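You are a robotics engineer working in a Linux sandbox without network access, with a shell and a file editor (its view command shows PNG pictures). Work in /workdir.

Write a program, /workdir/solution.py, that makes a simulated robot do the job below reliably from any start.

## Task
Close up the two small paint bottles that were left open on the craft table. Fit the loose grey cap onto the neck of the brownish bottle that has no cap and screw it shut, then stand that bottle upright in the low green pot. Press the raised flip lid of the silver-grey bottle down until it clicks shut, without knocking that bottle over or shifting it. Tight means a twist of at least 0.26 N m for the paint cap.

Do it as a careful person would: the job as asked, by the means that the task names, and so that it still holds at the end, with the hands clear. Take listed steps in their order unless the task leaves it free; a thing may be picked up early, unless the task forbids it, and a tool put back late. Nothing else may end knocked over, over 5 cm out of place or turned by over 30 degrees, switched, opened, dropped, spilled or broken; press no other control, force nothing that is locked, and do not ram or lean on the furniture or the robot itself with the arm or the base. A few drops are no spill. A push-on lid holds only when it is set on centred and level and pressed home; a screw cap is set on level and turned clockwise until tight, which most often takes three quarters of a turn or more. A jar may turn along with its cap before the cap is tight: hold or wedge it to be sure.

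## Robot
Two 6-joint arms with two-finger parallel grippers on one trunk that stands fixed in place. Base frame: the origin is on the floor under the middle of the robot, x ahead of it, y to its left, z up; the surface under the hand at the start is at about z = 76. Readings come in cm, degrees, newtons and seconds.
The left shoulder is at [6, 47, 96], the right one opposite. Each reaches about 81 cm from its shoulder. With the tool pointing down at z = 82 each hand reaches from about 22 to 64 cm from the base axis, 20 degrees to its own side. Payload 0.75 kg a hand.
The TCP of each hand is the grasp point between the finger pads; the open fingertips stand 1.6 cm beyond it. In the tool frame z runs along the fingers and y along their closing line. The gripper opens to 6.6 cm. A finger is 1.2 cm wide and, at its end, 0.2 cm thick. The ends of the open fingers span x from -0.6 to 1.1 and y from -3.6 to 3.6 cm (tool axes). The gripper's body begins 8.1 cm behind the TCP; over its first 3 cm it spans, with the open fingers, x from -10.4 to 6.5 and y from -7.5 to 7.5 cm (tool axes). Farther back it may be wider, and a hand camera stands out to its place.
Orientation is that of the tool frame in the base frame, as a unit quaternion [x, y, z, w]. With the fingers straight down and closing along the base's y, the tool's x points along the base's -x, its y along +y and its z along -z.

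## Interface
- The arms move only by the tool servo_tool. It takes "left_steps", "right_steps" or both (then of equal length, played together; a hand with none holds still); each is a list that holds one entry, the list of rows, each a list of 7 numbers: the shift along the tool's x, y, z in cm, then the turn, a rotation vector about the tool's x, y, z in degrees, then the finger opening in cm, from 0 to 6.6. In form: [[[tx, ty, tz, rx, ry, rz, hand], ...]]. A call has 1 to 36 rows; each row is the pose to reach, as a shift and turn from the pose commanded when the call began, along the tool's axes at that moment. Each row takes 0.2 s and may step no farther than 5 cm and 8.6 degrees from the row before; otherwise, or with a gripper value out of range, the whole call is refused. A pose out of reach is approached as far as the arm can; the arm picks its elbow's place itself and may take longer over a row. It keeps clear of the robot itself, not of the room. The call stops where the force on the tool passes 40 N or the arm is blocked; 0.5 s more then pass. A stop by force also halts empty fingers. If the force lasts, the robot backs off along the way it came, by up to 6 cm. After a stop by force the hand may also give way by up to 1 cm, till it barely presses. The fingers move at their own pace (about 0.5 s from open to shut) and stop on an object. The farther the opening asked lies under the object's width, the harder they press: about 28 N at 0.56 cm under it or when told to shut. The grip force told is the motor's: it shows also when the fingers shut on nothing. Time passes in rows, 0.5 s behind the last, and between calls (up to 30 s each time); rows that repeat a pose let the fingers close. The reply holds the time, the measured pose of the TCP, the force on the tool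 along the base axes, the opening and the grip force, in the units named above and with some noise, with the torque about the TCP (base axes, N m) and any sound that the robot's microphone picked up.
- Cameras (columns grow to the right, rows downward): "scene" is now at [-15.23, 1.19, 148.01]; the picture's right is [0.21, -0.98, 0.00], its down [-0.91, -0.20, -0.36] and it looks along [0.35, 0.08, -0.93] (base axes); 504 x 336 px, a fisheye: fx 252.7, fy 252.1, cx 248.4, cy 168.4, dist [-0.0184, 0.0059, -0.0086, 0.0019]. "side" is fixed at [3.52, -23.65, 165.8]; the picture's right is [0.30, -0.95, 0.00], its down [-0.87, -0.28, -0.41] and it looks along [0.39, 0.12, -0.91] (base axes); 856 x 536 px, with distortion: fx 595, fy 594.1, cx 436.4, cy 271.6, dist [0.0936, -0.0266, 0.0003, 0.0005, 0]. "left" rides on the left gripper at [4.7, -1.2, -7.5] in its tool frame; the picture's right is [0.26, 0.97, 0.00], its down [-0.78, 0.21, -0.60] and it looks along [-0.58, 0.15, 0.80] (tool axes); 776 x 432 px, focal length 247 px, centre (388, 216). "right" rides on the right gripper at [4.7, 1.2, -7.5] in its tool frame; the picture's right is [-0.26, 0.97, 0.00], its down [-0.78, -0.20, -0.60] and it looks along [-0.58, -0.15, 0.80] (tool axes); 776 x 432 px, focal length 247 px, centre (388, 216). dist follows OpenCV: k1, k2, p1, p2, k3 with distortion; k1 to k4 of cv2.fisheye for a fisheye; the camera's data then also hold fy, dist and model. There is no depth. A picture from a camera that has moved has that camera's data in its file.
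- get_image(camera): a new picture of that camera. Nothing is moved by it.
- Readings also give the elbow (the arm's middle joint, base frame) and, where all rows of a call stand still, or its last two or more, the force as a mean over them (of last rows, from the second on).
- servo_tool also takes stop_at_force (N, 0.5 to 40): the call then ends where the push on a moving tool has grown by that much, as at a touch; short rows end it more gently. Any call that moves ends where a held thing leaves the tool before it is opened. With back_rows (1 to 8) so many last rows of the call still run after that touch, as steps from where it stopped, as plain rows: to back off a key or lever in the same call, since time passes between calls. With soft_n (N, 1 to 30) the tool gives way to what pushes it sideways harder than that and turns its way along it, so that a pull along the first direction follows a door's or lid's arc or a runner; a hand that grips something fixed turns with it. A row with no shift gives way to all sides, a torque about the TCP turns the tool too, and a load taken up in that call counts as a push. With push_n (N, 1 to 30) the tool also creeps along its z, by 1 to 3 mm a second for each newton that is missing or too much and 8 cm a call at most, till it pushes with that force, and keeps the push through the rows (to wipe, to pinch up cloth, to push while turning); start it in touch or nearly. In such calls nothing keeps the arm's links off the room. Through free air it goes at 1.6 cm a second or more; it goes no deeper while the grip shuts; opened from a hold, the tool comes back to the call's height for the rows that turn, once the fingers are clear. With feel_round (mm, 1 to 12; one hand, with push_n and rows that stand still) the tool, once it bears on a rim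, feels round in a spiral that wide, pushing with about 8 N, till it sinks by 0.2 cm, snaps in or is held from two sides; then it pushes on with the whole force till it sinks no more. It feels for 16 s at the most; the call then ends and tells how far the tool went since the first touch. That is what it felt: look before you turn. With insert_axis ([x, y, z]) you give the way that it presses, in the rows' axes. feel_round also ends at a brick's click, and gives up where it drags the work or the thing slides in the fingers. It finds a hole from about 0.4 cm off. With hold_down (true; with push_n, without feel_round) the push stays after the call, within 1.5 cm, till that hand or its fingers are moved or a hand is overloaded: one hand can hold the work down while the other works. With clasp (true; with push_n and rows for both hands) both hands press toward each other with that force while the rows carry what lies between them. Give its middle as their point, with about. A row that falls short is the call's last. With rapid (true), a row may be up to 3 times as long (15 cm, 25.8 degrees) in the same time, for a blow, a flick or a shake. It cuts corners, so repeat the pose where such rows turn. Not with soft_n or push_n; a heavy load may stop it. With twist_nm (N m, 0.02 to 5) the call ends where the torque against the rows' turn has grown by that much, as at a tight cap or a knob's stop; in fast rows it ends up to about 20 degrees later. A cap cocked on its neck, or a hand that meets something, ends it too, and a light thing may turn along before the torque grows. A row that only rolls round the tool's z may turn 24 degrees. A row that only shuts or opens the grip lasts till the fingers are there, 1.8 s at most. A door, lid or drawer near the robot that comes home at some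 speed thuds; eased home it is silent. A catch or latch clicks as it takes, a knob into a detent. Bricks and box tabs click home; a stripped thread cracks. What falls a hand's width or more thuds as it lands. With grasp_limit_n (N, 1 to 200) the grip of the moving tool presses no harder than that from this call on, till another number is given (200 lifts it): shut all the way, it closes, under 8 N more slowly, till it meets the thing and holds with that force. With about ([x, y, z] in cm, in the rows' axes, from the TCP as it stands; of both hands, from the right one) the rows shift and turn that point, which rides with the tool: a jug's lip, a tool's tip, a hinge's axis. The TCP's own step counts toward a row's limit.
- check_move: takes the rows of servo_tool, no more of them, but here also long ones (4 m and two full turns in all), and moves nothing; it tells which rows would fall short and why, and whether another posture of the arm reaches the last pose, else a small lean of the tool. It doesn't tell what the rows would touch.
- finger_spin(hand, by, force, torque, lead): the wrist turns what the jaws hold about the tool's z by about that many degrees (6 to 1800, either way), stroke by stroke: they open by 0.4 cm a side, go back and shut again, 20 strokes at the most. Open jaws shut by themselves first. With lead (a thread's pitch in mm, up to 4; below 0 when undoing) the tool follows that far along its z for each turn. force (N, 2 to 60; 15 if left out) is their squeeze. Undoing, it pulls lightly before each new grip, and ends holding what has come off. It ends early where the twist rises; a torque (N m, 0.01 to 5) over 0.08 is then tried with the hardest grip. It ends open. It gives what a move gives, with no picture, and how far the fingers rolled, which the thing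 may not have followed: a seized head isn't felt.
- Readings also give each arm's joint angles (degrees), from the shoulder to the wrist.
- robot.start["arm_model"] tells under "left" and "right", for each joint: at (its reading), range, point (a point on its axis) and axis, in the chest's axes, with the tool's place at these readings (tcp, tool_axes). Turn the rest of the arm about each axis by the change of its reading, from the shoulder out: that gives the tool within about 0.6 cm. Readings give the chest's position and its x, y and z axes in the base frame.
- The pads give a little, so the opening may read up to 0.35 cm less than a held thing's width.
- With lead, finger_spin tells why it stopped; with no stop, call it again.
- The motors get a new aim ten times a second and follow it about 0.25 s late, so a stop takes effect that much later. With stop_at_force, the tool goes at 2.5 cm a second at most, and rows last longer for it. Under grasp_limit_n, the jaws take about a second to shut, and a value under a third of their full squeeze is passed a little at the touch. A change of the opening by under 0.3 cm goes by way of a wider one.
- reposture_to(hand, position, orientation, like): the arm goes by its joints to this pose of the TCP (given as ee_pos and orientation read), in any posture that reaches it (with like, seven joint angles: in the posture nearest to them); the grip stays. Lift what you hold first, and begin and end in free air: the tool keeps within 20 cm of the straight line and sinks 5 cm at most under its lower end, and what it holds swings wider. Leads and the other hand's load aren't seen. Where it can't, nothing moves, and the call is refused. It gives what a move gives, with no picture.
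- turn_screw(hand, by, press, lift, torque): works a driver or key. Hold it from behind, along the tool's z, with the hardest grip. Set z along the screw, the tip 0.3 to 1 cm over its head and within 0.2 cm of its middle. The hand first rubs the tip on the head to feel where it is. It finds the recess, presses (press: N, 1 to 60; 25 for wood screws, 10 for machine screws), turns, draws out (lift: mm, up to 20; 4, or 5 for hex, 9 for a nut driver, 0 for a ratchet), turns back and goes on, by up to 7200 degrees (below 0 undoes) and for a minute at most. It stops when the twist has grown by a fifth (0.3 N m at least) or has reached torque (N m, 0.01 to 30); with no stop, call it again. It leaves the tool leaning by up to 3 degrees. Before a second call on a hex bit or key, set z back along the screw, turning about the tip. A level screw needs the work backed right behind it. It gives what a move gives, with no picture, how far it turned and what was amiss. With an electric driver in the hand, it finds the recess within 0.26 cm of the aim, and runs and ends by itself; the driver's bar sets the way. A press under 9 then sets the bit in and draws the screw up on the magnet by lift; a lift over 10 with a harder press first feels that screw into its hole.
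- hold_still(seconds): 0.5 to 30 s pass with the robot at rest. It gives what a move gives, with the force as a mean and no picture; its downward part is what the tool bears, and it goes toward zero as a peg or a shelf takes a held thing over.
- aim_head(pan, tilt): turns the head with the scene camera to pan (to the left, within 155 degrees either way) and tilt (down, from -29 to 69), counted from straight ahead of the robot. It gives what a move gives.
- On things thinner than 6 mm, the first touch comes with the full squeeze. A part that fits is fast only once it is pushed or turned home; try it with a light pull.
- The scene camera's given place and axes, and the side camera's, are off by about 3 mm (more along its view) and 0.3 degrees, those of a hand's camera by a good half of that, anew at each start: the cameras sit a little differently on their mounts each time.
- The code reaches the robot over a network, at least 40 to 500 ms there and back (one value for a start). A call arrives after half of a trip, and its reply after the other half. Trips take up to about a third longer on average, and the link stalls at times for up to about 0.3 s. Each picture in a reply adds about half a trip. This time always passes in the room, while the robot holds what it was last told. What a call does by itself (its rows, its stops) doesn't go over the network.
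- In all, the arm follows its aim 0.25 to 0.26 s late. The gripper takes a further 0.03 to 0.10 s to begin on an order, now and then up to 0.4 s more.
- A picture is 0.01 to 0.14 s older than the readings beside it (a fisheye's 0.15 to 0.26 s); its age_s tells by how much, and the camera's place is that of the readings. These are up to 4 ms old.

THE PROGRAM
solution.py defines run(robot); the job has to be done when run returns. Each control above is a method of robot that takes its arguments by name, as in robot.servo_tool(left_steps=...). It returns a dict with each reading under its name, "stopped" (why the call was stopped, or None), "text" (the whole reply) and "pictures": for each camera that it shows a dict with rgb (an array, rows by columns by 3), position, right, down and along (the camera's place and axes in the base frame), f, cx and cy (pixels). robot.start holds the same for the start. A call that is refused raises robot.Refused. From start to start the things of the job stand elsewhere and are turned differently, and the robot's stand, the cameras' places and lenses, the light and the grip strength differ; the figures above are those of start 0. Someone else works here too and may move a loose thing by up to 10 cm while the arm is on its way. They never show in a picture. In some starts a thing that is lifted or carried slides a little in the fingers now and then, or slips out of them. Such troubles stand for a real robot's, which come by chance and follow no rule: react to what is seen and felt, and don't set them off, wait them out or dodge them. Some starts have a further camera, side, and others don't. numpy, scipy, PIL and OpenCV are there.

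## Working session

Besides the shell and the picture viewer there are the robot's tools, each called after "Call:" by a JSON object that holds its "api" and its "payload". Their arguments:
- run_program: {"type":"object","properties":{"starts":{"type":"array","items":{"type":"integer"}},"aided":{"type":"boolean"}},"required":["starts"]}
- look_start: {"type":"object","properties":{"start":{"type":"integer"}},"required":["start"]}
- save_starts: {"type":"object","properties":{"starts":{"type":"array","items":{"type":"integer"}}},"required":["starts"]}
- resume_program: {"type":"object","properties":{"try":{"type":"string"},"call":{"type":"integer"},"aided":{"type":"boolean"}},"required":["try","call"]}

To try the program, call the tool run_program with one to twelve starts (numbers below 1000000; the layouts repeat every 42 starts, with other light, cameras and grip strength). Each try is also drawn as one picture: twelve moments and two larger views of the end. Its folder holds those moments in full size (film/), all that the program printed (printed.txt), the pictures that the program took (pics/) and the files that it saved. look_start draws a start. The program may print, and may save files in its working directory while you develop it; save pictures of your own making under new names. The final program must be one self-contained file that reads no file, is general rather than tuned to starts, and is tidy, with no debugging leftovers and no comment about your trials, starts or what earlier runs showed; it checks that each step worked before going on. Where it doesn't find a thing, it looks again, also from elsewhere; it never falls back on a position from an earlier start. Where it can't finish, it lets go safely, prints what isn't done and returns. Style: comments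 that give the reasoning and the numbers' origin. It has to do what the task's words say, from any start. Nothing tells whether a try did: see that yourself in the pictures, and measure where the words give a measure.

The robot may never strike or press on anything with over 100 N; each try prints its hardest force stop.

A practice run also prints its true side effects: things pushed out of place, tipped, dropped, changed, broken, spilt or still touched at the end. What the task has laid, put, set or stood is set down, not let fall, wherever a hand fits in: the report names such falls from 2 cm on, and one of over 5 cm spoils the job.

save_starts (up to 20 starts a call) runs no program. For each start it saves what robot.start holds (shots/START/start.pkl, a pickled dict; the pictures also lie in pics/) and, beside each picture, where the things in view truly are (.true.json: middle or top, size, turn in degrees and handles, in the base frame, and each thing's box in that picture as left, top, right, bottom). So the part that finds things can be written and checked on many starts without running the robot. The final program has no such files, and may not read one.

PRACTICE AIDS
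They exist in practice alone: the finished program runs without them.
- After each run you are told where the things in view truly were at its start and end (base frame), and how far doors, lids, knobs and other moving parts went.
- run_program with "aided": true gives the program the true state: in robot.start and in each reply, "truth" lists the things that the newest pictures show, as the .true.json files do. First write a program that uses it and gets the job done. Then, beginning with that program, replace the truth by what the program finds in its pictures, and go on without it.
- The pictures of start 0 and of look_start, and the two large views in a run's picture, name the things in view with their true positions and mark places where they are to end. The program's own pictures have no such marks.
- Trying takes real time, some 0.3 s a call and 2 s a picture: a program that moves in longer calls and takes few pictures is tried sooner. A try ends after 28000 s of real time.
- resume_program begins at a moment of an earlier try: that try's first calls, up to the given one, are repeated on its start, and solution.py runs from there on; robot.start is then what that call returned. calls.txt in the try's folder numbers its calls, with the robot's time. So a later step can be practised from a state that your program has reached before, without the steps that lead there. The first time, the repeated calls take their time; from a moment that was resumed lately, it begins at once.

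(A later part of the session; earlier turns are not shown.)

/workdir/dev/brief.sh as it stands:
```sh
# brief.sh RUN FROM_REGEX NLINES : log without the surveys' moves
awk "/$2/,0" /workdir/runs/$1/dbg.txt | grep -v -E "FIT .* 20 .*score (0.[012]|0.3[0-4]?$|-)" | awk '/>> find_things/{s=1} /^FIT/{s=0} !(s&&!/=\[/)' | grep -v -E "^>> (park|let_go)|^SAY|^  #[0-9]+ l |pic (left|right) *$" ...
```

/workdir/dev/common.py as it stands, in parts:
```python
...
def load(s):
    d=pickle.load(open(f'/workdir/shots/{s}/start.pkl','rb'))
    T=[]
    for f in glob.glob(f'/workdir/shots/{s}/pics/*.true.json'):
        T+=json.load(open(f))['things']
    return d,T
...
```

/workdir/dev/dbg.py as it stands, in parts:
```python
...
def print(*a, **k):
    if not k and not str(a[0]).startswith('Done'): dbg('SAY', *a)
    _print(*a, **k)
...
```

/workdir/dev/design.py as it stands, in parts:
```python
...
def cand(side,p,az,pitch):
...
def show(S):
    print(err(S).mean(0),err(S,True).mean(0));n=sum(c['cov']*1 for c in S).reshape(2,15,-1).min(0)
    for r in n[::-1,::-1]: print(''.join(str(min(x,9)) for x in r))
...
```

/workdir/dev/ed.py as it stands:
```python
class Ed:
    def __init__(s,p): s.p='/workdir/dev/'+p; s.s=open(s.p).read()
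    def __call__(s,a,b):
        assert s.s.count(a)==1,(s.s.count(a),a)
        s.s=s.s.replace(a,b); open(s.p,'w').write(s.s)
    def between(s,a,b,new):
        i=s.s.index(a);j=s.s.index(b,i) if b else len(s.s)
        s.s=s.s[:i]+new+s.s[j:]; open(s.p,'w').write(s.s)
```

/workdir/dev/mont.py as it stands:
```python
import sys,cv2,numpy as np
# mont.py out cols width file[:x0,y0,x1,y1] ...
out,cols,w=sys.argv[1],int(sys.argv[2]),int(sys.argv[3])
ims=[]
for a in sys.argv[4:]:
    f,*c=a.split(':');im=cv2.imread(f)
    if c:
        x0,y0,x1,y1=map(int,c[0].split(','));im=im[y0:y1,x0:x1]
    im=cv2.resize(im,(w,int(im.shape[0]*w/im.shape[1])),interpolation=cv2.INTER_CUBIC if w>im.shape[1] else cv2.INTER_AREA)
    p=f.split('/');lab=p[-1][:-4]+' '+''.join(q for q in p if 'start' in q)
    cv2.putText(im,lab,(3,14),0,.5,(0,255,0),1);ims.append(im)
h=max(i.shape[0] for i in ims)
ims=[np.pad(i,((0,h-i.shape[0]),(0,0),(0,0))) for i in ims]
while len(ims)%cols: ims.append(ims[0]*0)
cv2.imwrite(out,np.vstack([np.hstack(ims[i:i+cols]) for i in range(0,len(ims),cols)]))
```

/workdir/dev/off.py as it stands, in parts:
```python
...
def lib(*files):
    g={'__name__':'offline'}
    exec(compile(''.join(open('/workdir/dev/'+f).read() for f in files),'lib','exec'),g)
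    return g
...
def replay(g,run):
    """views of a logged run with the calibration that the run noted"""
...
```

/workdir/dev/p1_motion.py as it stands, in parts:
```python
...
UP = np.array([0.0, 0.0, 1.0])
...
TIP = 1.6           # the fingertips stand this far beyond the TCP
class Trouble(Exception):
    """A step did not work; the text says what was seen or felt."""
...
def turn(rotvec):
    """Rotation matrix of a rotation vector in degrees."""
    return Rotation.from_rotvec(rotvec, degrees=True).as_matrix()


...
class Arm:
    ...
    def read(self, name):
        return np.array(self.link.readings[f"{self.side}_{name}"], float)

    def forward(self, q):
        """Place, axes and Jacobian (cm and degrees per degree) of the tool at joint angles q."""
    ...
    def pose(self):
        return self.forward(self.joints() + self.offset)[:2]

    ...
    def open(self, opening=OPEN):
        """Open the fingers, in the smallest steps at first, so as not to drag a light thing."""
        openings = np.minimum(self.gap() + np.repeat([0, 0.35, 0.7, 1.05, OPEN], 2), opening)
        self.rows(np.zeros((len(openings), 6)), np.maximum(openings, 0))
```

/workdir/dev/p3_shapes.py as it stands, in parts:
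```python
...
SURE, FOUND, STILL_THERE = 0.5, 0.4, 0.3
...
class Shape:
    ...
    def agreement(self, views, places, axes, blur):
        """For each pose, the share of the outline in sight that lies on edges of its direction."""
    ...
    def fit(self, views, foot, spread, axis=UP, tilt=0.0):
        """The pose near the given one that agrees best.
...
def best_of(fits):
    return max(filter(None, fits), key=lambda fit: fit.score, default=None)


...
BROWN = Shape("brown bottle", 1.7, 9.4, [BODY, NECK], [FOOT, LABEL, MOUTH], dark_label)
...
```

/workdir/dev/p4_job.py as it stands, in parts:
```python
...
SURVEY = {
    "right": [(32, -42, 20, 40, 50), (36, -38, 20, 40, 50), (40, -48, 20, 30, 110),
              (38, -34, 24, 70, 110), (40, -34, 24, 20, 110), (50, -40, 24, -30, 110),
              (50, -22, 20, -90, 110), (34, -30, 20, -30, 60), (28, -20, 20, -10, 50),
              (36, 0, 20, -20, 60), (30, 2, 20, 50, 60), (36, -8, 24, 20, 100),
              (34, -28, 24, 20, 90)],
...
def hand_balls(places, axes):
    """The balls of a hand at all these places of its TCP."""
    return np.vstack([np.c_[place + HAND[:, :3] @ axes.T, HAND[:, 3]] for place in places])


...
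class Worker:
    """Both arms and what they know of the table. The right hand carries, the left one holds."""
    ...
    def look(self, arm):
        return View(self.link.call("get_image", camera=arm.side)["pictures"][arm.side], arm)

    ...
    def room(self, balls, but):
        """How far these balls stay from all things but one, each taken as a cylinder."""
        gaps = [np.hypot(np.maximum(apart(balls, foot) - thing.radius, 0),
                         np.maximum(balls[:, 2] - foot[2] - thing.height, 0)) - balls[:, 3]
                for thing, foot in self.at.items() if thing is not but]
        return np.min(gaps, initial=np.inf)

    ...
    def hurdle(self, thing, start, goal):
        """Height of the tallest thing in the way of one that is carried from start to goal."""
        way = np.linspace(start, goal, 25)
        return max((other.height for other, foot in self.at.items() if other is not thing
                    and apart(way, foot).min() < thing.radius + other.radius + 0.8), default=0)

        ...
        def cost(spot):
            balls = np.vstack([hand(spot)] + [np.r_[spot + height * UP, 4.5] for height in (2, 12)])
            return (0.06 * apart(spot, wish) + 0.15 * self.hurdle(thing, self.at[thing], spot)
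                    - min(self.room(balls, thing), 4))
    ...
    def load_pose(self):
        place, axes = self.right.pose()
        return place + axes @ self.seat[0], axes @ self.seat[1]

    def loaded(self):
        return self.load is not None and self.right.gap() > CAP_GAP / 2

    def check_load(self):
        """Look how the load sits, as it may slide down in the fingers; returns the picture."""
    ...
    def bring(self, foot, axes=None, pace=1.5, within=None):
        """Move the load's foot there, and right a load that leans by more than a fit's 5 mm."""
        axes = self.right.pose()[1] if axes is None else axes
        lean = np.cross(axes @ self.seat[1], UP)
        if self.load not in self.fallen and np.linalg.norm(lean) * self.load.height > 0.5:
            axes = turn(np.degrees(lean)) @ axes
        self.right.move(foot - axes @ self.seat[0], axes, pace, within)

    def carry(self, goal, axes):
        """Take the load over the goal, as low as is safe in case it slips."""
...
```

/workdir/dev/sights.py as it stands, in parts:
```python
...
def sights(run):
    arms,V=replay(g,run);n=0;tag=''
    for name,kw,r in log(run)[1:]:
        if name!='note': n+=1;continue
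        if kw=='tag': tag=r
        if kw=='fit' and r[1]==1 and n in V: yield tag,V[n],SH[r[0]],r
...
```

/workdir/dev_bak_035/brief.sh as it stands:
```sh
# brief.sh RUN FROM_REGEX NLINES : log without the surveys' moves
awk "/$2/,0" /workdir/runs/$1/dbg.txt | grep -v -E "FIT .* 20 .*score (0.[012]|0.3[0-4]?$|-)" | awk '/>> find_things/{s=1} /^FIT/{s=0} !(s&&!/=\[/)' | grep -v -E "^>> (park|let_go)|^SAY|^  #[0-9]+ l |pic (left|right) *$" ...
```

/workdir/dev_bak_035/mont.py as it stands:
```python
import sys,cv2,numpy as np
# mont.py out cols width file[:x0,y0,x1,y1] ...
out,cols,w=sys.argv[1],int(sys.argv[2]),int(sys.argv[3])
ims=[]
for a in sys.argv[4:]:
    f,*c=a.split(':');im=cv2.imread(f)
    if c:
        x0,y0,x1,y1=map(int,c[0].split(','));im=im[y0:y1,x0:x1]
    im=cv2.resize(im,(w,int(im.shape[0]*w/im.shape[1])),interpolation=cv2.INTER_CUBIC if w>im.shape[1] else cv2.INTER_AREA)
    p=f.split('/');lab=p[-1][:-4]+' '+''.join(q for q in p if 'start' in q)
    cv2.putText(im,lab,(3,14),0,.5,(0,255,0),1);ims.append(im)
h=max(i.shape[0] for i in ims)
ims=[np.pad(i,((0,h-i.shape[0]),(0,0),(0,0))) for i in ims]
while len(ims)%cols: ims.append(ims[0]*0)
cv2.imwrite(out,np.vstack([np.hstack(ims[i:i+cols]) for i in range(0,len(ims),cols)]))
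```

```bash
cd /workdir && ls runs/040_start4263/pics | grep png | sed -n '25,32p' | tr '\n' ' '; R=runs/040_start4263/pics; A=$(ls $R | grep png | sed -n '27p'); python dev/mont.py /tmp/m.png 2 700 runs/039_start4263/pics/067_right.png $R/$A; cat runs/039_start4263/pics/067_right.json; echo; cat $R/${A%png}json; sh dev/brief.sh 025_start31 '>> carry' 14;  sh dev/brief.sh 035_start38 '>> carry' 16
```

```text
058_right.png 060_right.png 067_right.png 070_right.png 077_right.png 081_left.png 083_left.png 085_left.png {"position": [38.22, -11.36, 90.21], "right": [-0.5793, 0.8131, 0.0567], "down": [0.4831, 0.2864, 0.8274], "along": [0.6566, 0.5067, -0.5588], "f": 246.9, "cx": 388.0, "cy": 216.0, "age_s": 0.047}
{"position": [38.05, -11.54, 90.1], "right": [-0.5727, 0.8175, 0.0606], "down": [0.4919, 0.2835, 0.8232], "along": [0.6557, 0.5014, -0.5646], "f": 246.9, "cx": 388.0, "cy": 216.0, "age_s": 0.018}>> carry 
 #53 r p [44.31, -12.72, 84.76] g 3.31 33.2 brown=[[44.2,-12.4,82.5],-150.0,0]
FIT brown bottle 1 [ 43.93 -13.19 78.03] d [-0.1 -0.04 0.09] lean [0.19 0.18] score 0.72
 #55 r p [35.34, -8.41, 84.78] g 3.31 32.7 brown=[[35.1,-8.4,80.7],-149.0,1]
FIT brown bottle 1 [35.06 -8.99 76.26] d [-0.11 -0.18 -1.9 ] lean [-1.07 -0.39] score 0.76
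>> put_down 
 #57 r p [35.28, -8.54, 85.12] g 3.31 32.8 brown=[[35.0,-8.6,81.0],-149.0,1]
 #58 r p [35.48, -8.39, 85.36] g 3.31 33.2 brown=[[35.3,-8.4,81.3],-149.0,1]
 #59 r p [35.51, -8.3, 84.79] g 3.31 32.1 brown=[[35.3,-8.3,80.7],-149.0,1]
 #60 r p [35.54, -8.3, 84.8] g 6.61 0.0 brown=[[35.3,-8.3,80.7],-149.0,0]
 #61 r p [33.05, -9.82, 92.91] g 6.61 0.0 
FIT brown bottle 1 [35.23 -8.92 76.09] d [ 0.23 0.08 -0.11] score 0.74
 #63 r p [31.96, -36.9, 98.49] g 6.61 0.0 
>> hold brown bottle
>> carry 
 #54 r p [45.99, -6.27, 84.03] g 3.31 31.9 brown=[[46.0,-6.6,82.3],165.0,1]
 #55 r p [46.32, -5.93, 84.57] g 3.33 31.7 brown=[[46.3,-6.3,80.7],168.0,1]
FIT brown bottle 1 [45.65 -6.16 76.11] d [-0.25 0.02 -1.98] lean [-0.27 -1.03] score 0.67
 #57 r p [35.62, -8.55, 86.97] g 3.33 32.2 brown=[[35.6,-9.0,83.1],168.0,1]
FIT brown bottle 1 [34.89 -8.98 78.5 ] d [-0.08 -0.04 -0. ] lean [ 0.67 -0.34] score 0.76
>> put_down 
 #59 r p [35.85, -8.64, 85.34] g 3.33 32.6 brown=[[35.9,-9.1,81.5],168.0,1]
 #60 r p [35.69, -8.52, 85.08] g 3.33 32.0 brown=[[35.7,-9.0,81.2],168.0,1]
 #61 r p [35.76, -8.44, 84.55] g 3.33 32.7 brown=[[35.7,-8.9,80.7],168.0,1]
 #62 r p [35.77, -8.44, 84.56] g 6.6 0.1 brown=[[35.7,-8.9,80.7],168.0,0]
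 #63 r p [33.88, -10.41, 93.12] g 6.6 0.1 
FIT brown bottle 1 [35.14 -8.86 75.92] d [ 0.14 0.14 -0.28] score 0.7
 #65 r p [32.66, -37.75, 98.28] g 6.6 0.2 
>> hold brown bottle
FIT brown bottle 1 [35.21 -9.16 75.85] d [ 0.08 -0.3 -0.06] score 0.62
```

View /tmp/m.png

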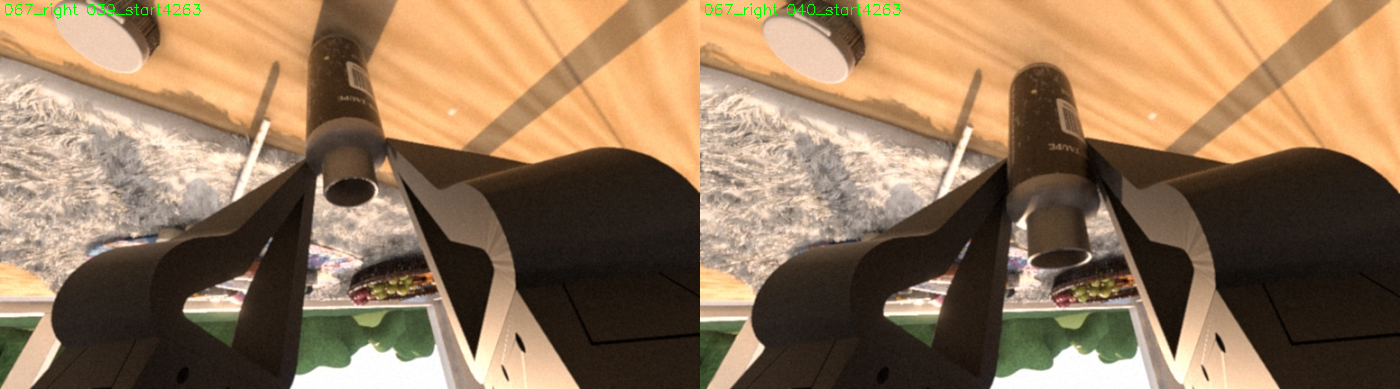

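```bash
cd /workdir && cat dev/sights.py; cat > /tmp/f1.py <<'EOF'
import sys,json,copy
sys.path.insert(0,'/workdir/dev')
from sights import *
S=[s for s in sights('040_start4263') if s[0]=='carry']
tag,v,sh,r=S[0]
print(r[:7])
j=json.load(open('/workdir/runs/039_start4263/pics/067_right.json'))
j['rgb']=cv2.imread('/workdir/runs/039_start4263/pics/067_right.png')[...,::-1]
w=copy.copy(v);w.__dict__.pop('edge_maps',None);w.rgb=np.ascontiguousarray(j['rgb'])
print(sh.fit([w],r[2],r[3],r[4],r[5]))
for d in (1,2,3): print(d,sh.fit([w],r[2]-d*UP,r[3],r[4],r[5]))
EOF
python /tmp/f1.py
```

```text
import sys
sys.path.insert(0,'/workdir/dev')
from off import *
g=lib('p1_motion.py','p2_camera.py','p3_shapes.py');globals().update({k:v for k,v in g.items() if not k.startswith('__')})
SH={'brown bottle':BROWN,'capped bottle':CAPPED,'silver bottle':SILVER,'cap':CAP,'green pot':POT,"bottle's neck":OPENING}
def sights(run):
    arms,V=replay(g,run);n=0;tag=''
    for name,kw,r in log(run)[1:]:
        if name!='note': n+=1;continue
        if kw=='tag': tag=r
        if kw=='fit' and r[1]==1 and n in V: yield tag,V[n],SH[r[0]],r
if __name__=='__main__':
    rng=np.random.default_rng(1);R={}
    for run in sys.argv[1:]:
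        for tag,v,sh,r in sights(os.path.basename(run)):
            if r[5] or (sh is SILVER and v.arm.side=='right'): continue
            true=r[6][0];e=R.setdefault((sh.name,tag),[[],[]]);e[0].append(r[6][2])
            for d in (1.5,2,3,4,6):
                f=sh.fit([v],true+d*heading(rng.uniform(0,360)),0.4)
                if np.linalg.norm(f.foot-true)>0.6: e[1].append((f.score,d,np.linalg.norm(f.foot-true),f.foot[2]-true[2]))
    for k,(a,b) in R.items():
        b=sorted(b,reverse=True)
        print(k,'n',len(a),'true',np.round(np.percentile(a,[0,10,50]),2),'wrong',len(b),np.round(b[:3],2).tolist())
('brown bottle', 1, array([43.73, -6.95, 78.19]), [0.3, 0.3, 0.6], array([ 0.01, -0.01,  1.  ]), 3.0, (array([43.77, -6.94, 78.28]), array([0.01, 0.  , 1.  ]), np.float64(0.6829672348112414)))
Fit(foot=array([43.35, -7.24, 79.68]), axis=array([0.1 , 0.03, 0.99]), score=np.float64(0.5071058410055116))
1 Fit(foot=array([43.6 , -7.11, 75.85]), axis=array([ 0.  , -0.01,  1.  ]), score=np.float64(0.7105634656225953))
2 Fit(foot=array([43.59, -7.11, 75.85]), axis=array([ 0.  , -0.01,  1.  ]), score=np.float64(0.7104376323749554))
3 Fit(foot=array([43.59, -7.11, 75.85]), axis=array([ 0.  , -0.01,  1.  ]), score=np.float64(0.7106662977515611))
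```

```bash
cd /workdir && cat > /tmp/ff.py <<'EOF'
import glob,re,ast,numpy as np,collections
F=collections.defaultdict(list);S=collections.defaultdict(list);G=collections.defaultdict(list)
for f in sorted(glob.glob('/workdir/runs/0[2-4]*/dbg.txt')):
    tag=''
    for l in open(f):
        if l.startswith('>>'): tag=l.split()[1]
        m=re.match(r'  #(\d+) (.) p (\[.*?\]) q6 \S+ F (\[.*?\])',l)
        if m:
            n=np.linalg.norm(ast.literal_eval(m[4]))
            if int(m[1])<44 and int(f.split('/')[3][:3]) in (24,25,26,27,35,36,37,40): F[(int(m[1]),m[2])].append(n)
            else: G[tag,m[2]].append(n)
        m=re.match(r"FIT (.*?) 1 \[.*?\] d \[(.*?)\] lean \[(.*?)\] score (.*)",l)
        if m: S[m[1],tag].append(float(m[4]))
print([(k,int(np.median(v)),int(max(v))) for k,v in sorted(F.items()) if len(v)>10])
print([(k,int(np.median(v)),int(max(v))) for k,v in G.items()])
for k,v in S.items(): print(k,len(v),np.percentile(v,[0,5,50]).round(2))
EOF
python /tmp/ff.py; cat dev/design.py
```

```text
[((1, 'l'), 4, 9), ((2, 'r'), 5, 10), ((4, 'r'), 5, 9), ((6, 'r'), 5, 13), ((8, 'r'), 5, 14), ((10, 'r'), 4, 11), ((12, 'r'), 7, 18), ((14, 'r'), 6, 16), ((16, 'r'), 4, 10), ((18, 'r'), 4, 10), ((20, 'r'), 13, 28), ((22, 'r'), 4, 15), ((24, 'r'), 12, 24), ((26, 'r'), 5, 14), ((28, 'r'), 3, 9), ((29, 'l'), 5, 9), ((31, 'l'), 5, 15), ((33, 'l'), 11, 23), ((35, 'l'), 13, 24), ((37, 'l'), 6, 24), ((39, 'l'), 16, 33), ((41, 'l'), 10, 30), ((43, 'l'), 3, 11)]
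[(('', 'r'), 6, 30), (('park', 'l'), 5, 33), (('find', 'r'), 5, 23), (('park', 'r'), 5, 30), (('pick', 'r'), 5, 22), (('put_down', 'r'), 4, 16), (('hold', 'l'), 3, 15), (('set_cap_on', 'r'), 6, 23), (('screw_cap', 'r'), 6, 39), (('hold', 'r'), 7, 25), (('carry', 'r'), 6, 20), (('let_go', 'r'), 6, 9), (('', 'l'), 2, 5), (('set_cap_on', 'l'), 3, 3), (('stand_in_pot', 'r'), 3, 3)]
('brown bottle', 'put_down') 6 [0.67 0.68 0.73]
('cap', 'set_cap_on') 46 [0.74 0.76 0.82]
('capped bottle', 'pick') 41 [0.46 0.67 0.74]
('capped bottle', 'put_down') 74 [0.62 0.66 0.72]
('brown bottle', 'carry') 72 [0.63 0.66 0.73]
('capped bottle', 'carry') 66 [0.55 0.63 0.72]
('cap', '') 80 [0.64 0.66 0.8 ]
('cap', 'pick') 18 [0.63 0.64 0.72]
('capped bottle', 'stand_in_pot') 1 [0.69 0.69 0.69]
import sys,time; sys.path.insert(0,'/workdir/dev')
from off import *
g=lib('p1_motion.py','p2_camera.py','p3_shapes.py','x_common.py'); globals().update({k:v for k,v in g.items() if k[0]!='_'})
A,V=replay(g,'005_start0')
proto={'right':V[4],'left':V[18]}
def cam(side,p,a):
    v=proto[side];P,Ax,_=v.arm.forward(v.joints+v.arm.offset)
    return p+a@Ax.T@(v.place-P),a@Ax.T@v.axes
zone=table_grid((29,58),(-52,18),2).reshape(-1,3);rug=table_grid((53,80),(-35,25),2).reshape(-1,3)
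def sees(side,c,R,P,dmax):
    v=proto[side];l=(P-c)@R;u=l[:,:2]/np.maximum(l[:,2:],.1)*v.focal+v.centre
    return (sample(v.free,u[None],cv2.INTER_NEAREST)[0]>0)&(np.linalg.norm(l,axis=1)<dmax)
def skew(v): return np.cross(np.eye(3),v)
def cand(side,p,az,pitch):
    arm=A[side];p=np.array(p,float);a=tool_axes(az,pitch)
    q=arm.inverse(p,a,np.array([arm.bearing(p)*arm.axes[0,2],25,90,0,70,0.]))
    if q is None: return
    J=arm.forward(q)[2].copy();c,R=cam(side,p,a)
    J[:3]+=np.radians(np.cross(J[3:].T,c-p).T)
    M=np.zeros((6,31));o=12*(side=='right');M[:,o:o+6]=J;M[:,o+6:o+12]=np.kron(np.eye(2),a)
    d=c-[45,-15,76];M[:3,24:27]=np.eye(3);M[:3,27:30]=-np.radians(skew(d));M[3:,27:30]=np.eye(3);M[:3,30]=d*.01
    n=sees(side,c,R,rug,48).sum()
    s=max(1,80/(n+5))
    N=J@np.diag(np.square([.04]*3+[.08]*3))@J.T+np.diag(np.square([.03*s]*3+[.06*s]*3))
    cov=np.r_[sees(side,c,R,zone+[0,0,1],42),sees(side,c,R,zone+[0,0,9],40)]
    return dict(side=side,p=p,az=az,pitch=pitch,q=q,H=M.T@np.linalg.solve(N,M),cov=cov,n=n)
def H0(plane): return np.diag(np.r_[np.tile([2.5]*6+[.2]*6,2),[99,99,.1 if plane else 9,.15 if plane else 9,.15 if plane else 9,99,99]]**-2.)
Wk=[]
for side,p,az,pi in [('right',(35,-4,87),-60,90),('right',(48,-24,78),0,90),('right',(47,-10,83),42,70),('right',(38,-38,84),0,90),('right',(50,4,88),50,55),('left',(35,-4,82),-60,10),('left',(50,4,82),-45,10)]:
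    arm=A[side];q=arm.posture(np.array(p,float),tool_axes(az,pi));M=np.zeros((6,31));o=12*(side=='right')
    if q is None: print('no reach',p);continue
    M[:,o:o+6]=arm.forward(q)[2];Wk.append(M*np.array([1,1,1.5,1,1,.3])[:,None])
Wk=np.vstack(Wk)
def err(S,plane=False): return np.sqrt(np.einsum('ij,ji->i',Wk,np.linalg.solve(H0(plane)+sum(c['H'] for c in S),Wk.T))).reshape(-1,6)
def cost(S): return (err(S)**2).mean()*10+np.exp(-.6*sum(c['cov']*1 for c in S)).mean()*1.5
def show(S):
    print(err(S).mean(0),err(S,True).mean(0));n=sum(c['cov']*1 for c in S).reshape(2,15,-1).min(0)
    for r in n[::-1,::-1]: print(''.join(str(min(x,9)) for x in r))
if __name__=='__main__':
    show([cand(s,*x) for s in SURVEY for x in SURVEY[s]])
    rng=np.random.default_rng(0);C=[]
    while len(C)<2500:
        side=rng.choice(['left','right']);p=(rng.integers(12,26)*2,rng.integers(-24,2)*2 if side=='right' else rng.integers(-4,16)*2,rng.choice([96,100,105,110]))
        c=cand(side,p,rng.integers(-9,10)*10,rng.integers(4,12)*10)
        if c and abs(c['q'][3])<55 and 18<c['q'][4]<115 and abs(c['q'][5])<120 and c['n']>40 and np.all(np.abs(c['q'][:,None]-A[side].limits)>8) and A[side].inverse(c['p']+2*heading(A[side].bearing(c['p'])),tool_axes(c['az'],c['pitch']),c['q']) is not None: C.append(c)
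    S=[]
    for k in range(20): S.append(min(C,key=lambda c:cost(S+[c])+9*any(c is s for s in S)))
    for k in range(20): S.pop(0);S.append(min(C,key=lambda c:cost(S+[c])+9*any(c is s for s in S)))
    for c in sorted(S,key=lambda c:(c['side'],c['p'][1])): print(c['side'],c['p'],c['az'],c['pitch'],c['q'].round(),c['n'])
    show(S);print(A['right'].limits)
```

```bash
cd /workdir && cat > /tmp/ff2.py <<'EOF'
import glob,re,ast,numpy as np,collections
for f in sorted(glob.glob('/workdir/runs/0[2-4]*/dbg.txt')):
    tag='';out=[]
    for l in open(f):
        if l.startswith('>>'): tag=l.split()[1]
        m=re.match(r'  #(\d+) (.) p (\[.*?\]) q6 \S+ F (\[.*?\])',l)
        if m and tag in('screw_cap','hold','pick','set_cap_on','carry'):
            n=np.linalg.norm(ast.literal_eval(m[4]))
            if n>21: out.append((round(n),tag,m[1],m[3],m[4]))
    if out: print(f.split('/')[3],len(out),max(out))
EOF
python /tmp/ff2.py
cat > /tmp/des2.py <<'EOF'
import re
s=open('/workdir/dev/design.py').read().split("if __name__")[0].replace("'x_common.py'","'p4_job.py'").replace("*v.focal+v.centre","*v.lens[0]+v.lens[2:]").replace("'005_start0'","'040_start4263'").replace("V[4]","V[3]").replace("V[18]","V[30]")
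exec(s)
np.set_printoptions(precision=2,suppress=True)
S=[cand(s,(x,y,76+h),a,p) for s in SURVEY for x,y,h,a,p in SURVEY[s]]
print(cost(S));show(S)
rng=np.random.default_rng(0)
O=list(S)
for rnd in range(2):
  for i,o in enumerate(O):
    if o['q'][2]>=66: continue
    C=[] if rnd==0 else [S[i]]
    for _ in range(500):
        p=o['p']+[rng.integers(-3,3)*2,rng.integers(-4,5)*2,0];p[2]=rng.choice([96,100,104]);p[0]=max(p[0],26)
        c=cand(o['side'],p,o['az']+10*rng.integers(-2,3),min(110,max(40,o['pitch']+10*rng.integers(-1,2))))
        if c and c['q'][2]>=66 and abs(c['q'][3])<55 and 25<c['q'][4]<112 and abs(c['q'][5])<115: C.append(c)
    S[i]=min(C,key=lambda c:cost(S[:i]+[c]+S[i+1:]))
print(cost(S));show(S)
for c,o in zip(S,O): print(c['side'][0],(int(c['p'][0]),int(c['p'][1]),int(c['p'][2]-76),int(c['az']),int(c['pitch'])),c['q'].round() if c is not o else '',c['n'])
EOF
time python /tmp/des2.py
```

```text
022_start17 1 (24, 'hold', '157', '[45.73, 4.48, 88.59]', '[14.6, 19.5, -0.2]')
022_start18 1 (22, 'hold', '192', '[46.11, 8.96, 88.87]', '[10.6, 18.8, -1.4]')
022_start21 1 (25, 'hold', '166', '[46.26, 8.4, 88.03]', '[15.3, 19.4, -1.0]')
023_start22 1 (22, 'hold', '189', '[46.38, 4.35, 89.1]', '[13.8, 17.0, 0.7]')
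023_start23 1 (24, 'hold', '356', '[50.12, -0.78, 88.85]', '[16.5, 17.3, -1.2]')
024_start22 3 (25, 'hold', '172', '[46.41, 4.06, 88.52]', '[15.4, 19.1, -0.9]')
024_start25 2 (24, 'hold', '168', '[49.8, 3.12, 92.29]', '[15.6, 17.6, 1.4]')
024_start26 1 (22, 'hold', '174', '[46.67, 3.18, 89.32]', '[14.6, 16.3, -0.6]')
025_start27 10 (37, 'screw_cap', '209', '[33.97, -9.26, 85.98]', '[32.4, 17.8, -0.5]')
025_start28 13 (33, 'screw_cap', '204', '[33.31, -10.35, 85.94]', '[32.5, 4.4, -2.7]')
025_start29 9 (39, 'screw_cap', '182', '[33.18, -8.92, 86.33]', '[35.3, 14.1, -9.3]')
026_start34 2 (25, 'hold', '196', '[45.65, 4.25, 94.9]', '[14.2, 20.5, 1.3]')
026_start35 2 (23, 'set_cap_on', '85', '[35.86, -7.39, 87.45]', '[9.5, 14.6, 15.2]')
027_start38 3 (26, 'hold', '617', '[49.85, 2.68, 93.15]', '[17.3, 19.3, 1.3]')
035_start36 2 (24, 'hold', '261', '[46.36, 3.28, 93.56]', '[16.0, 17.7, 1.7]')
035_start37 1 (23, 'pick', '73', '[52.03, -22.35, 92.64]', '[-19.6, -11.3, -3.8]')
035_start38 1 (23, 'hold', '249', '[46.52, 3.74, 88.39]', '[13.4, 18.3, -0.1]')
036_start38 1 (22, 'set_cap_on', '442', '[35.78, -9.46, 87.48]', '[8.7, 16.3, 11.3]')
036_start5 1 (24, 'hold', '333', '[46.93, 4.07, 87.83]', '[14.2, 19.1, -0.6]')
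037_start36 2 (23, 'hold', '250', '[50.0, 1.78, 88.39]', '[14.7, 17.9, -0.2]')
037_start37 1 (23, 'hold', '450', '[54.96, 1.53, 88.88]', '[15.4, 16.4, -0.9]')
037_start38 2 (24, 'hold', '258', '[49.74, 2.43, 93.4]', '[-16.4, -16.7, -6.0]')
0.062191162570660936
[0.04 0.03 0.07 0.07 0.09 0.05] [0.03 0.03 0.06 0.07 0.09 0.05]
45555665666754566656656656767876665
55656776777878799988777877777877665
67777876779887799999898788778877765
58997877888897899999999899878877775
57999988888997888899999999978777876
67899998888987997889999999988788776
77888999888899987789999999898987886
77788888999989988999899999999998886
77788878999868889997889999889999765
77788888898867799998888999888988765
57778888889988899889888998877788865
58889988889899999999888877788888765
47777887889889999999676777888787765
57766766797887999999666777777776765
56665666787667889898666677656665444
0.06303230899661094
[0.04 0.04 0.07 0.07 0.09 0.05] [0.04 0.04 0.06 0.07 0.09 0.05]
45666666788866554456656667756876665
56778776789878779897777878866877665
67888877889986798989898788778877765
68888879999997898999999999878877775
67888989999987887899999999878777876
67888899999887887899999999988788776
77888899998988877689999999888987887
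77788889998989986899999999999998886
77788779998879888897989999889999764
67788888888877799997788999888988754
67778888889999999998889999977788864
77667777789899999999888988888888765
66667776778788999988687897888787765
66666766777786888888766797777776765
55665666777776788777656676667765444
r (32, -42, 20, 40, 50)  46
r (36, -38, 20, 40, 50)  87
r (40, -48, 20, 30, 110)  63
r (38, -34, 24, 70, 110)  67
r (40, -34, 24, 20, 110)  102
r (48, -42, 28, -50, 110) [ -0.  21.  67.  16. 105.  52.] 83
r (50, -22, 20, -90, 110)  107
r (34, -30, 20, -30, 60)  96
r (28, -20, 20, -10, 50)  90
r (30, -2, 20, -20, 50) [ 76.  33.  69. -40.  85. 103.] 117
r (30, 2, 20, 50, 60)  120
r (34, -8, 24, 20, 90) [54. 25. 67.  0. 89. 34.] 94
r (34, -28, 24, 20, 90)  83
l (30, 20, 20, -90, 60)  77
l (48, 20, 20, -90, 50)  179
l (34, 10, 20, -110, 100) [ 56.  26.  72.  -8.  87. -53.] 117
l (32, -2, 20, -30, 60) [ 68.  25.  79. -23.  54.  48.] 139
l (30, -4, 20, 0, 40) [ 80.  37.  68. -52.  73.  95.] 128
l (34, 8, 20, -20, 90) [54. 26. 73.  0. 81. 34.] 114
l (38, 6, 24, 70, 110) [ 45.  27.  66.  18.  79. 113.] 75
real	0m25.493s
user	0m25.366s
sys	0m0.108s
```

```bash
cd /workdir && cat dev/caplid.py; for r in runs/0[1-3]*; do [ -f $r/dbg.txt ] && { m=$(grep -o "caplid=\[[0-9]*" $r/dbg.txt | cut -d[ -f2 | sort -n | tail -1); [ "${m:-0}" != 0 ] && echo -n "$(basename $r):$m "; }; done; echo
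cat > /tmp/e5.py <<'EOF'
import sys; sys.path.insert(0,'/workdir/dev')
from ed import Ed
e=Ed('p4_job.py')
e.between('# Poses of the TCP: x, y','PARK = ','''# Poses of the TCP: x, y, height over the table, azimuth, pitch. Those of the survey cover the
# table in reach and turn every joint by a different amount, so that its error stands out. The
# elbow stays bent by 65 degrees: in a stretched arm, friction alone can read as 40 N.
SURVEY = {
    "right": [(32, -42, 20, 40, 50), (36, -38, 20, 40, 50), (40, -48, 20, 30, 110),
              (38, -34, 24, 70, 110), (40, -34, 24, 20, 110), (48, -42, 28, -50, 110),
              (50, -22, 20, -90, 110), (34, -30, 20, -30, 60), (28, -20, 20, -10, 50),
              (30, -2, 20, -20, 50), (30, 2, 20, 50, 60), (34, -8, 24, 20, 90),
              (34, -28, 24, 20, 90)],
    "left": [(30, 20, 20, -90, 60), (48, 20, 20, -90, 50), (34, 10, 20, -110, 100),
             (32, -2, 20, -30, 60), (30, -4, 20, 0, 40), (34, 8, 20, -20, 90),
             (38, 6, 24, 70, 110)]}
''')
e('''# Height of the TCP over a thing's foot; on a cap the fingertips stay just over its lower edge.
GRASP_HEIGHT = {BROWN: 6.5,''','''# Height of the TCP over a thing's foot. The open bottle is gripped so low that it stays between
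# the fingers if it slides to the table; on a cap the fingertips stay just over its lower edge.
GRASP_HEIGHT = {BROWN: 5.7,''')
e.between('    def check_load','    def bring','''    def check_load(self):
        """Look how the load sits, and return the picture.

        It may have slid down by any length that the fingers cover, and swung between them. Its
        outline half fits at wrong places along its length, so all these are tried.
        """
        load = self.load
        if not self.loaded():
            raise Trouble(f"the {load.name} has slipped out")
        view, (place, axes), (foot, axis) = self.look(self.right), self.right.pose(), self.seat
        feet = foot - np.outer(np.arange(load.height - GRASP_HEIGHT[load] + TIP), axis)
        for swings in ([0], range(-45, 46, 15)):
            fit = best_of(load.fit([view], place + swung @ slid, [0.3, 0.3, 0.5], swung @ axis, 3.0)
                          for swung in axes @ turn(np.outer(swings, [0, 1, 0])) for slid in feet)
            if fit.score > SURE:
                self.seat = (fit.foot - place) @ axes, fit.axis @ axes
                return view
        raise Trouble(f"the {load.name} does not show between the fingers")

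''')
e.between('    def carry','    def put_down','''    def carry(self, goal, axes):
        """Take the load over the goal, as low as is safe in case it slips."""
        start = self.load_pose()[0] * [1, 1, 0] + goal * UP
        way = np.linspace(start, goal, 25) - axes @ self.seat[0]
        # 1.5 cm: a slide in the fingers of about 1 cm, and the arm's sag.
        lift = (self.hurdle(self.load, start, goal) + 1.5) * UP
        while self.room(hand_balls(way + lift, axes), self.load) < 0.5:
            lift += UP
        for _ in range(3):
            self.bring(start + lift, within=0.3)
            self.check_load()
            if self.load_pose()[0][2] > (start + lift)[2] - 0.6:
                break
        else:
            raise Trouble(f"the {self.load.name} keeps sliding down in the fingers")
        # The way rises a little, so that a load which slides to the table is not dragged over.
        self.bring(goal + lift + 0.6 * UP, axes)
        self.check_load()

''')
e('''        if self.loaded():
            foot, now''','''        if self.loaded():
            with suppress(Trouble):
                self.check_load()
            foot, now''')
e('''np.linspace(110, flattest, 5)''','''np.linspace(90, flattest, 4)''')
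e=Ed('p1_motion.py')
e('''from functools import''','''from contextlib import suppress
from functools import''')
EOF
cp -r dev dev_bak_042; python /tmp/e5.py; awk 'length>100{print FILENAME":"FNR": "$0}' dev/p[0-4]*.py
cat > /tmp/f2.py <<'EOF'
import sys,json,copy,time
sys.path.insert(0,'/workdir/dev')
from off import *
g=lib('p1_motion.py','p2_camera.py','p3_shapes.py','p4_job.py');globals().update({k:v for k,v in g.items() if k[0]!='_' and k!='run'})
np.set_printoptions(precision=2,suppress=True)
A,V=replay(g,'040_start4263');v=V[53]
W=Worker.__new__(Worker);W.load=BROWN;W.loaded=lambda:True
class R: pose=staticmethod(lambda:v.arm.forward(v.joints+v.arm.offset)[:2])
W.right=R;p,a=R.pose()
for n in ('067','070'):
    w=copy.copy(v);w.__dict__.pop('edge_maps',None);w.rgb=np.ascontiguousarray(cv2.imread(f'/workdir/runs/039_start4263/pics/{n}_right.png')[...,::-1])
    W.look=lambda arm:w;W.seat=(np.array([43.73,-6.95,78.19])-p)@a,UP@a
    t=time.time()
    try: W.check_load()
    except Trouble as e: print(e)
    f,ax=W.load_pose();print(n,f,ax,np.degrees(np.arccos(ax[2])),BROWN.agreement([w],f[None],ax[None],1),time.time()-t)
EOF
python /tmp/f2.py
```

```text
import sys
sys.path.insert(0,'/workdir/dev')
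from common import *
for run in sys.argv[1:]:
    run=os.path.basename(run);tag='';out=[];n=0
    for name,kw,r in log(run)[1:]:
        if name=='note':
            if kw=='tag': tag=r
            continue
        n+=1
        b=[t for t in r.get('truth',[]) if t['name']=='stone taupe bottle flip lid']
        if b and 't' in r and b[0]['now']>.7: out.append(f"#{n} {tag[:5]} {b[0]['now']} g{r['right_finger_gap']}"+('T' if 'twist_nm' in kw else ''))
    print(run,' '.join(out[:9]))
024_start24:5 025_start28:1 025_start29:1 025_start32:1 026_start35:1 027_start38:2 031_start38:3 032_start27:1 034_start38:3 035_start38:5 
067 [43.59 -7.12 75.85] [ 0.   -0.01  1.  ] 0.38417246044631487 [0.71] 0.30318737030029297
070 [46.81 -5.02 76.7 ] [-0.42 -0.28  0.87] 30.08896407480892 [0.63] 1.417475700378418
```

```bash
cd /workdir && python dev/caplid.py runs/024_start24 runs/027_start38 runs/031_start38 runs/034_start38 runs/035_* runs/036_* runs/037_*; sh dev/brief.sh 035_start38 '>> screw_cap' 60 | cut -c1-150
```

```text
024_start24 #145 screw 0.8 g2.76 #146 screw 0.8 g2.76 #147 screw 1.7 g2.73 #148 screw 2.6 g2.7 #149 screw 3.4 g2.7 #150 screw 4.0 g2.67 #151 screw 4.7 g2.67 #152 screw 4.4 g2.67
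027_start38 #191 let_g 1.8 g2.65 #192 let_g 0.8 g2.62 #193 put_d 0.9 g2.62 #194 put_d 0.9 g2.6 #195 put_d 1.0 g2.6
031_start38 #50  0.8 g2.62 #51  2.6 g2.65 #52  2.6 g2.65 #53  1.5 g2.62 #54  1.5 g2.62 #55  1.4 g2.62 #56  1.4 g2.62 #58  1.4 g2.62 #59  1.4 g2.62
034_start38 #6  3.0 g2.74 #7  2.9 g2.74 #18  3.0 g2.71 #19  3.0 g2.71 #30  3.4 g2.69 #31  3.4 g2.69 #42  3.4 g2.69 #43  3.3 g2.69 #44  0.8 g2.65
035_start36 
035_start37 
035_start38 #160 set_c 1.7 g2.74 #162 set_c 1.7 g2.74 #163 set_c 1.7 g2.74 #164 set_c 1.7 g2.74 #165 set_c 1.6 g2.74 #166 set_c 1.6 g2.74 #167 screw 5.1 g2.74T
035_start39 
036_start36 
036_start37 
036_start38 
036_start5 
037_start36 
037_start37 
037_start38 
037_start5 
>> screw_cap 
 #167 r p [35.65, -8.48, 86.84] g 2.74 30.8 {'twist_nm': 0.2, 'push_n': 4} brown=[[35.9,-8.8,80.7],168.0,1] caplid=[5] cap=[[35.9,-8.7,85.1],6.0,2]
 #168 r p [35.68, -8.5, 86.84] g 5.47 0.0 {'heard': 'click'} brown=[[35.8,-8.8,80.7],168.0,1] caplid=[0] cap=[[35.8,-8.7,85.1],6.0,1]
 #169 r p [35.69, -8.44, 87.56] g 5.47 0.0 brown=[[35.8,-8.9,80.7],168.0,1] cap=[[35.8,-8.8,85.1],6.0,1]
 #170 r p [35.74, -8.51, 87.56] g 5.47 0.0 cap=[[35.7,-8.8,85.1],6.0,1]
FIT cap 1 [35.17 -8.71 84.38] d [-0.05 0.11 -0.51] score 0.68
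 #172 r p [35.49, -8.48, 86.27] g 5.47 0.1 brown=[[35.7,-8.9,80.7],168.0,1]
 #173 r p [35.62, -8.5, 86.53] g 5.47 0.0 
 #174 r p [35.61, -8.4, 86.65] g 5.47 0.0 
 #175 r p [35.63, -8.4, 86.67] g 2.67 32.0 cap=[[35.7,-8.8,85.2],6.0,1]
 #176 r p [36.01, -8.24, 86.53] g 2.67 31.5 {'twist_nm': 0.2, 'push_n': 4} brown=[[36.2,-8.6,80.7],169.0,1] cap=[[36.3,-8.5,85.0],-92.0,1]
 #177 r p [35.92, -8.21, 86.54] g 5.47 0.1 brown=[[35.7,-8.9,80.7],168.0,1] cap=[[35.8,-8.8,85.0],-93.0,1]
 #178 r p [35.73, -8.24, 86.89] g 5.47 0.1 
 #179 r p [35.74, -8.26, 86.93] g 5.47 0.0 
FIT cap 1 [35.2 -8.79 84.23] d [-0.35 -0.22 -0.28] score 0.64
 #181 r p [35.75, -8.28, 86.64] g 5.47 0.0 cap=[[35.7,-8.8,85.0],-93.0,1]
 #182 r p [35.68, -8.5, 86.23] g 5.47 0.1 cap=[[35.7,-8.9,85.0],-93.0,1]
 #183 r p [35.55, -8.57, 86.29] g 5.47 0.0 
 #184 r p [35.63, -8.51, 86.37] g 5.47 0.1 
 #185 r p [35.61, -8.5, 86.38] g 2.69 31.8 
 #186 r p [35.86, -8.32, 86.24] g 2.67 32.2 {'twist_nm': 0.2, 'push_n': 4} brown=[[36.0,-8.7,80.7],168.0,1] cap=[[36.1,-8.7,85.0],170.0,1]
 #187 r p [35.78, -8.33, 86.23] g 5.5 0.0 brown=[[35.8,-8.8,80.7],168.0,1] cap=[[35.8,-8.8,85.0],170.0,1]
 #188 r p [35.67, -8.37, 86.67] g 5.5 0.1 
 #189 r p [35.66, -8.36, 86.7] g 5.5 0.1 brown=[[35.7,-8.9,80.7],168.0,1]
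FIT cap 1 [35.25 -8.83 84.17] d [-0.16 -0.17 -0.06] score 0.78
 #191 r p [35.63, -8.58, 86.39] g 5.5 0.3 cap=[[35.8,-8.9,85.0],170.0,1]
 #192 r p [35.63, -8.55, 86.4] g 2.65 31.9 cap=[[35.7,-8.9,85.0],169.0,1]
 #193 r p [35.75, -8.45, 86.35] g 2.65 32.4 {'twist_nm': 0.2, 'push_n': 4} d): the torque grew by the amount asked; the commanded pose is now the m br
 #194 r p [35.79, -8.39, 86.34] g 2.65 32.4 {'push_n': 4} brown=[[36.0,-8.7,80.7],167.0,0] cap=[[36.0,-8.7,84.9],105.0,0]
 #195 r p [35.86, -8.32, 86.34] g 2.65 31.7 {'push_n': 4} brown=[[36.0,-8.6,80.7],166.0,0] cap=[[36.0,-8.6,84.9],103.0,0]
 #196 r p [35.87, -8.28, 86.33] g 2.65 31.4 {'push_n': 4} brown=[[36.1,-8.6,80.7],165.0,0] cap=[[36.0,-8.6,84.9],100.0,0]
 #197 r p [35.86, -8.27, 86.33] g 2.65 31.7 {'push_n': 4} cap=[[36.0,-8.6,84.9],97.0,0]
 #198 r p [35.86, -8.28, 86.33] g 2.65 32.3 {'push_n': 4} cap=[[36.0,-8.6,84.9],94.0,0]
 #199 r p [35.89, -8.3, 86.33] g 5.52 0.1 brown=[[36.0,-8.6,80.7],165.0,0] cap=[[36.0,-8.6,84.9],95.0,0]
 #200 r p [35.6, -8.53, 86.49] g 5.52 0.1 
 #201 r p [35.58, -8.56, 86.54] g 5.52 0.1 
FIT cap 1 [35.44 -8.57 84.09] d [ 0.03 0.05 -0.23] score 0.77
 #203 r p [35.67, -8.48, 86.6] g 6.53 0.0 
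 #204 r p [35.65, -8.49, 92.62] g 6.53 0.1 
 #205 r p [32.44, -37.53, 98.6] g 6.53 0.0 brown=[[35.9,-8.6,80.7],165.0,0] cap=[[35.9,-8.6,84.9],95.0,0]
>> stand_in_pot
>> pick capped bottle 
 #211 r p [35.78, -8.54, 92.5] g 6.53 0.2 
FIT capped bottle 1 [35.28 -8.66 76.29] d [-0.16 -0.1 0.25] score 0.67
 #213 r p [35.62, -8.26, 90.28] g 6.53 0.1 
FIT capped bottle 1 [35.31 -8.68 76.26] d [ 0.03 -0.01 -0.02] score 0.65
 #215 r p [35.86, -8.5, 86.45] g 6.53 0.1 
 #216 r p [35.78, -8.29, 86.24] g 6.53 0.2 
 #217 r p [35.77, -8.3, 86.23] g 2.62 31.7 cap=[[36.0,-8.6,84.9],93.0,0]
>> carry 
 #218 r p [35.66, -8.26, 93.78] g 2.65 32.0 brown=[[35.8,-8.6,87.7],163.0,0] cap=[[35.9,-8.6,91.9],94.0,0]
 #219 r p [35.74, -8.31, 94.34] g 2.65 31.8 brown=[[36.0,-8.6,88.3],164.0,1] cap=[[36.0,-8.6,92.5],94.0,1]
FIT capped bottle 1 [35.39 -8.62 83.77] d [ 0.07 0.07 -0.58] lean [-0.27 -0.24] score 0.71
 #221 r p [40.79, -37.6, 94.98] g 2.65 31.8 brown=[[40.8,-37.6,88.9],164.0,2] cap=[[40.8,-37.7,93.1],94.0,2]
FIT capped bottle 1 [ 40.14 -37.43 84.39] d [-0.03 -0.03 0.03] lean [ 0.64 -1.68] score 0.62
FIT green pot 1 [ 40.5 -37.91 76.12] d [ 0.04 -0.09 -0.03] score 0.68
 #224 r p [41.04, -37.89, 94.46] g 2.65 31.8 brown=[[41.0,-38.0,88.4],163.0,0] cap=[[41.0,-38.0,92.6],94.0,0]
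>> put_down 
 #225 r p [41.4, -37.78, 88.61] g 2.65 32.0 brown=[[41.4,-37.9,82.5],164.0,0] cap=[[41.4,-37.9,86.7],94.0,0]
FIT capped bottle 1 [ 40.81 -37.94 78.2 ] d [-0.05 -0.08 0.15] lean [0.12 0.04] score 0.68
```

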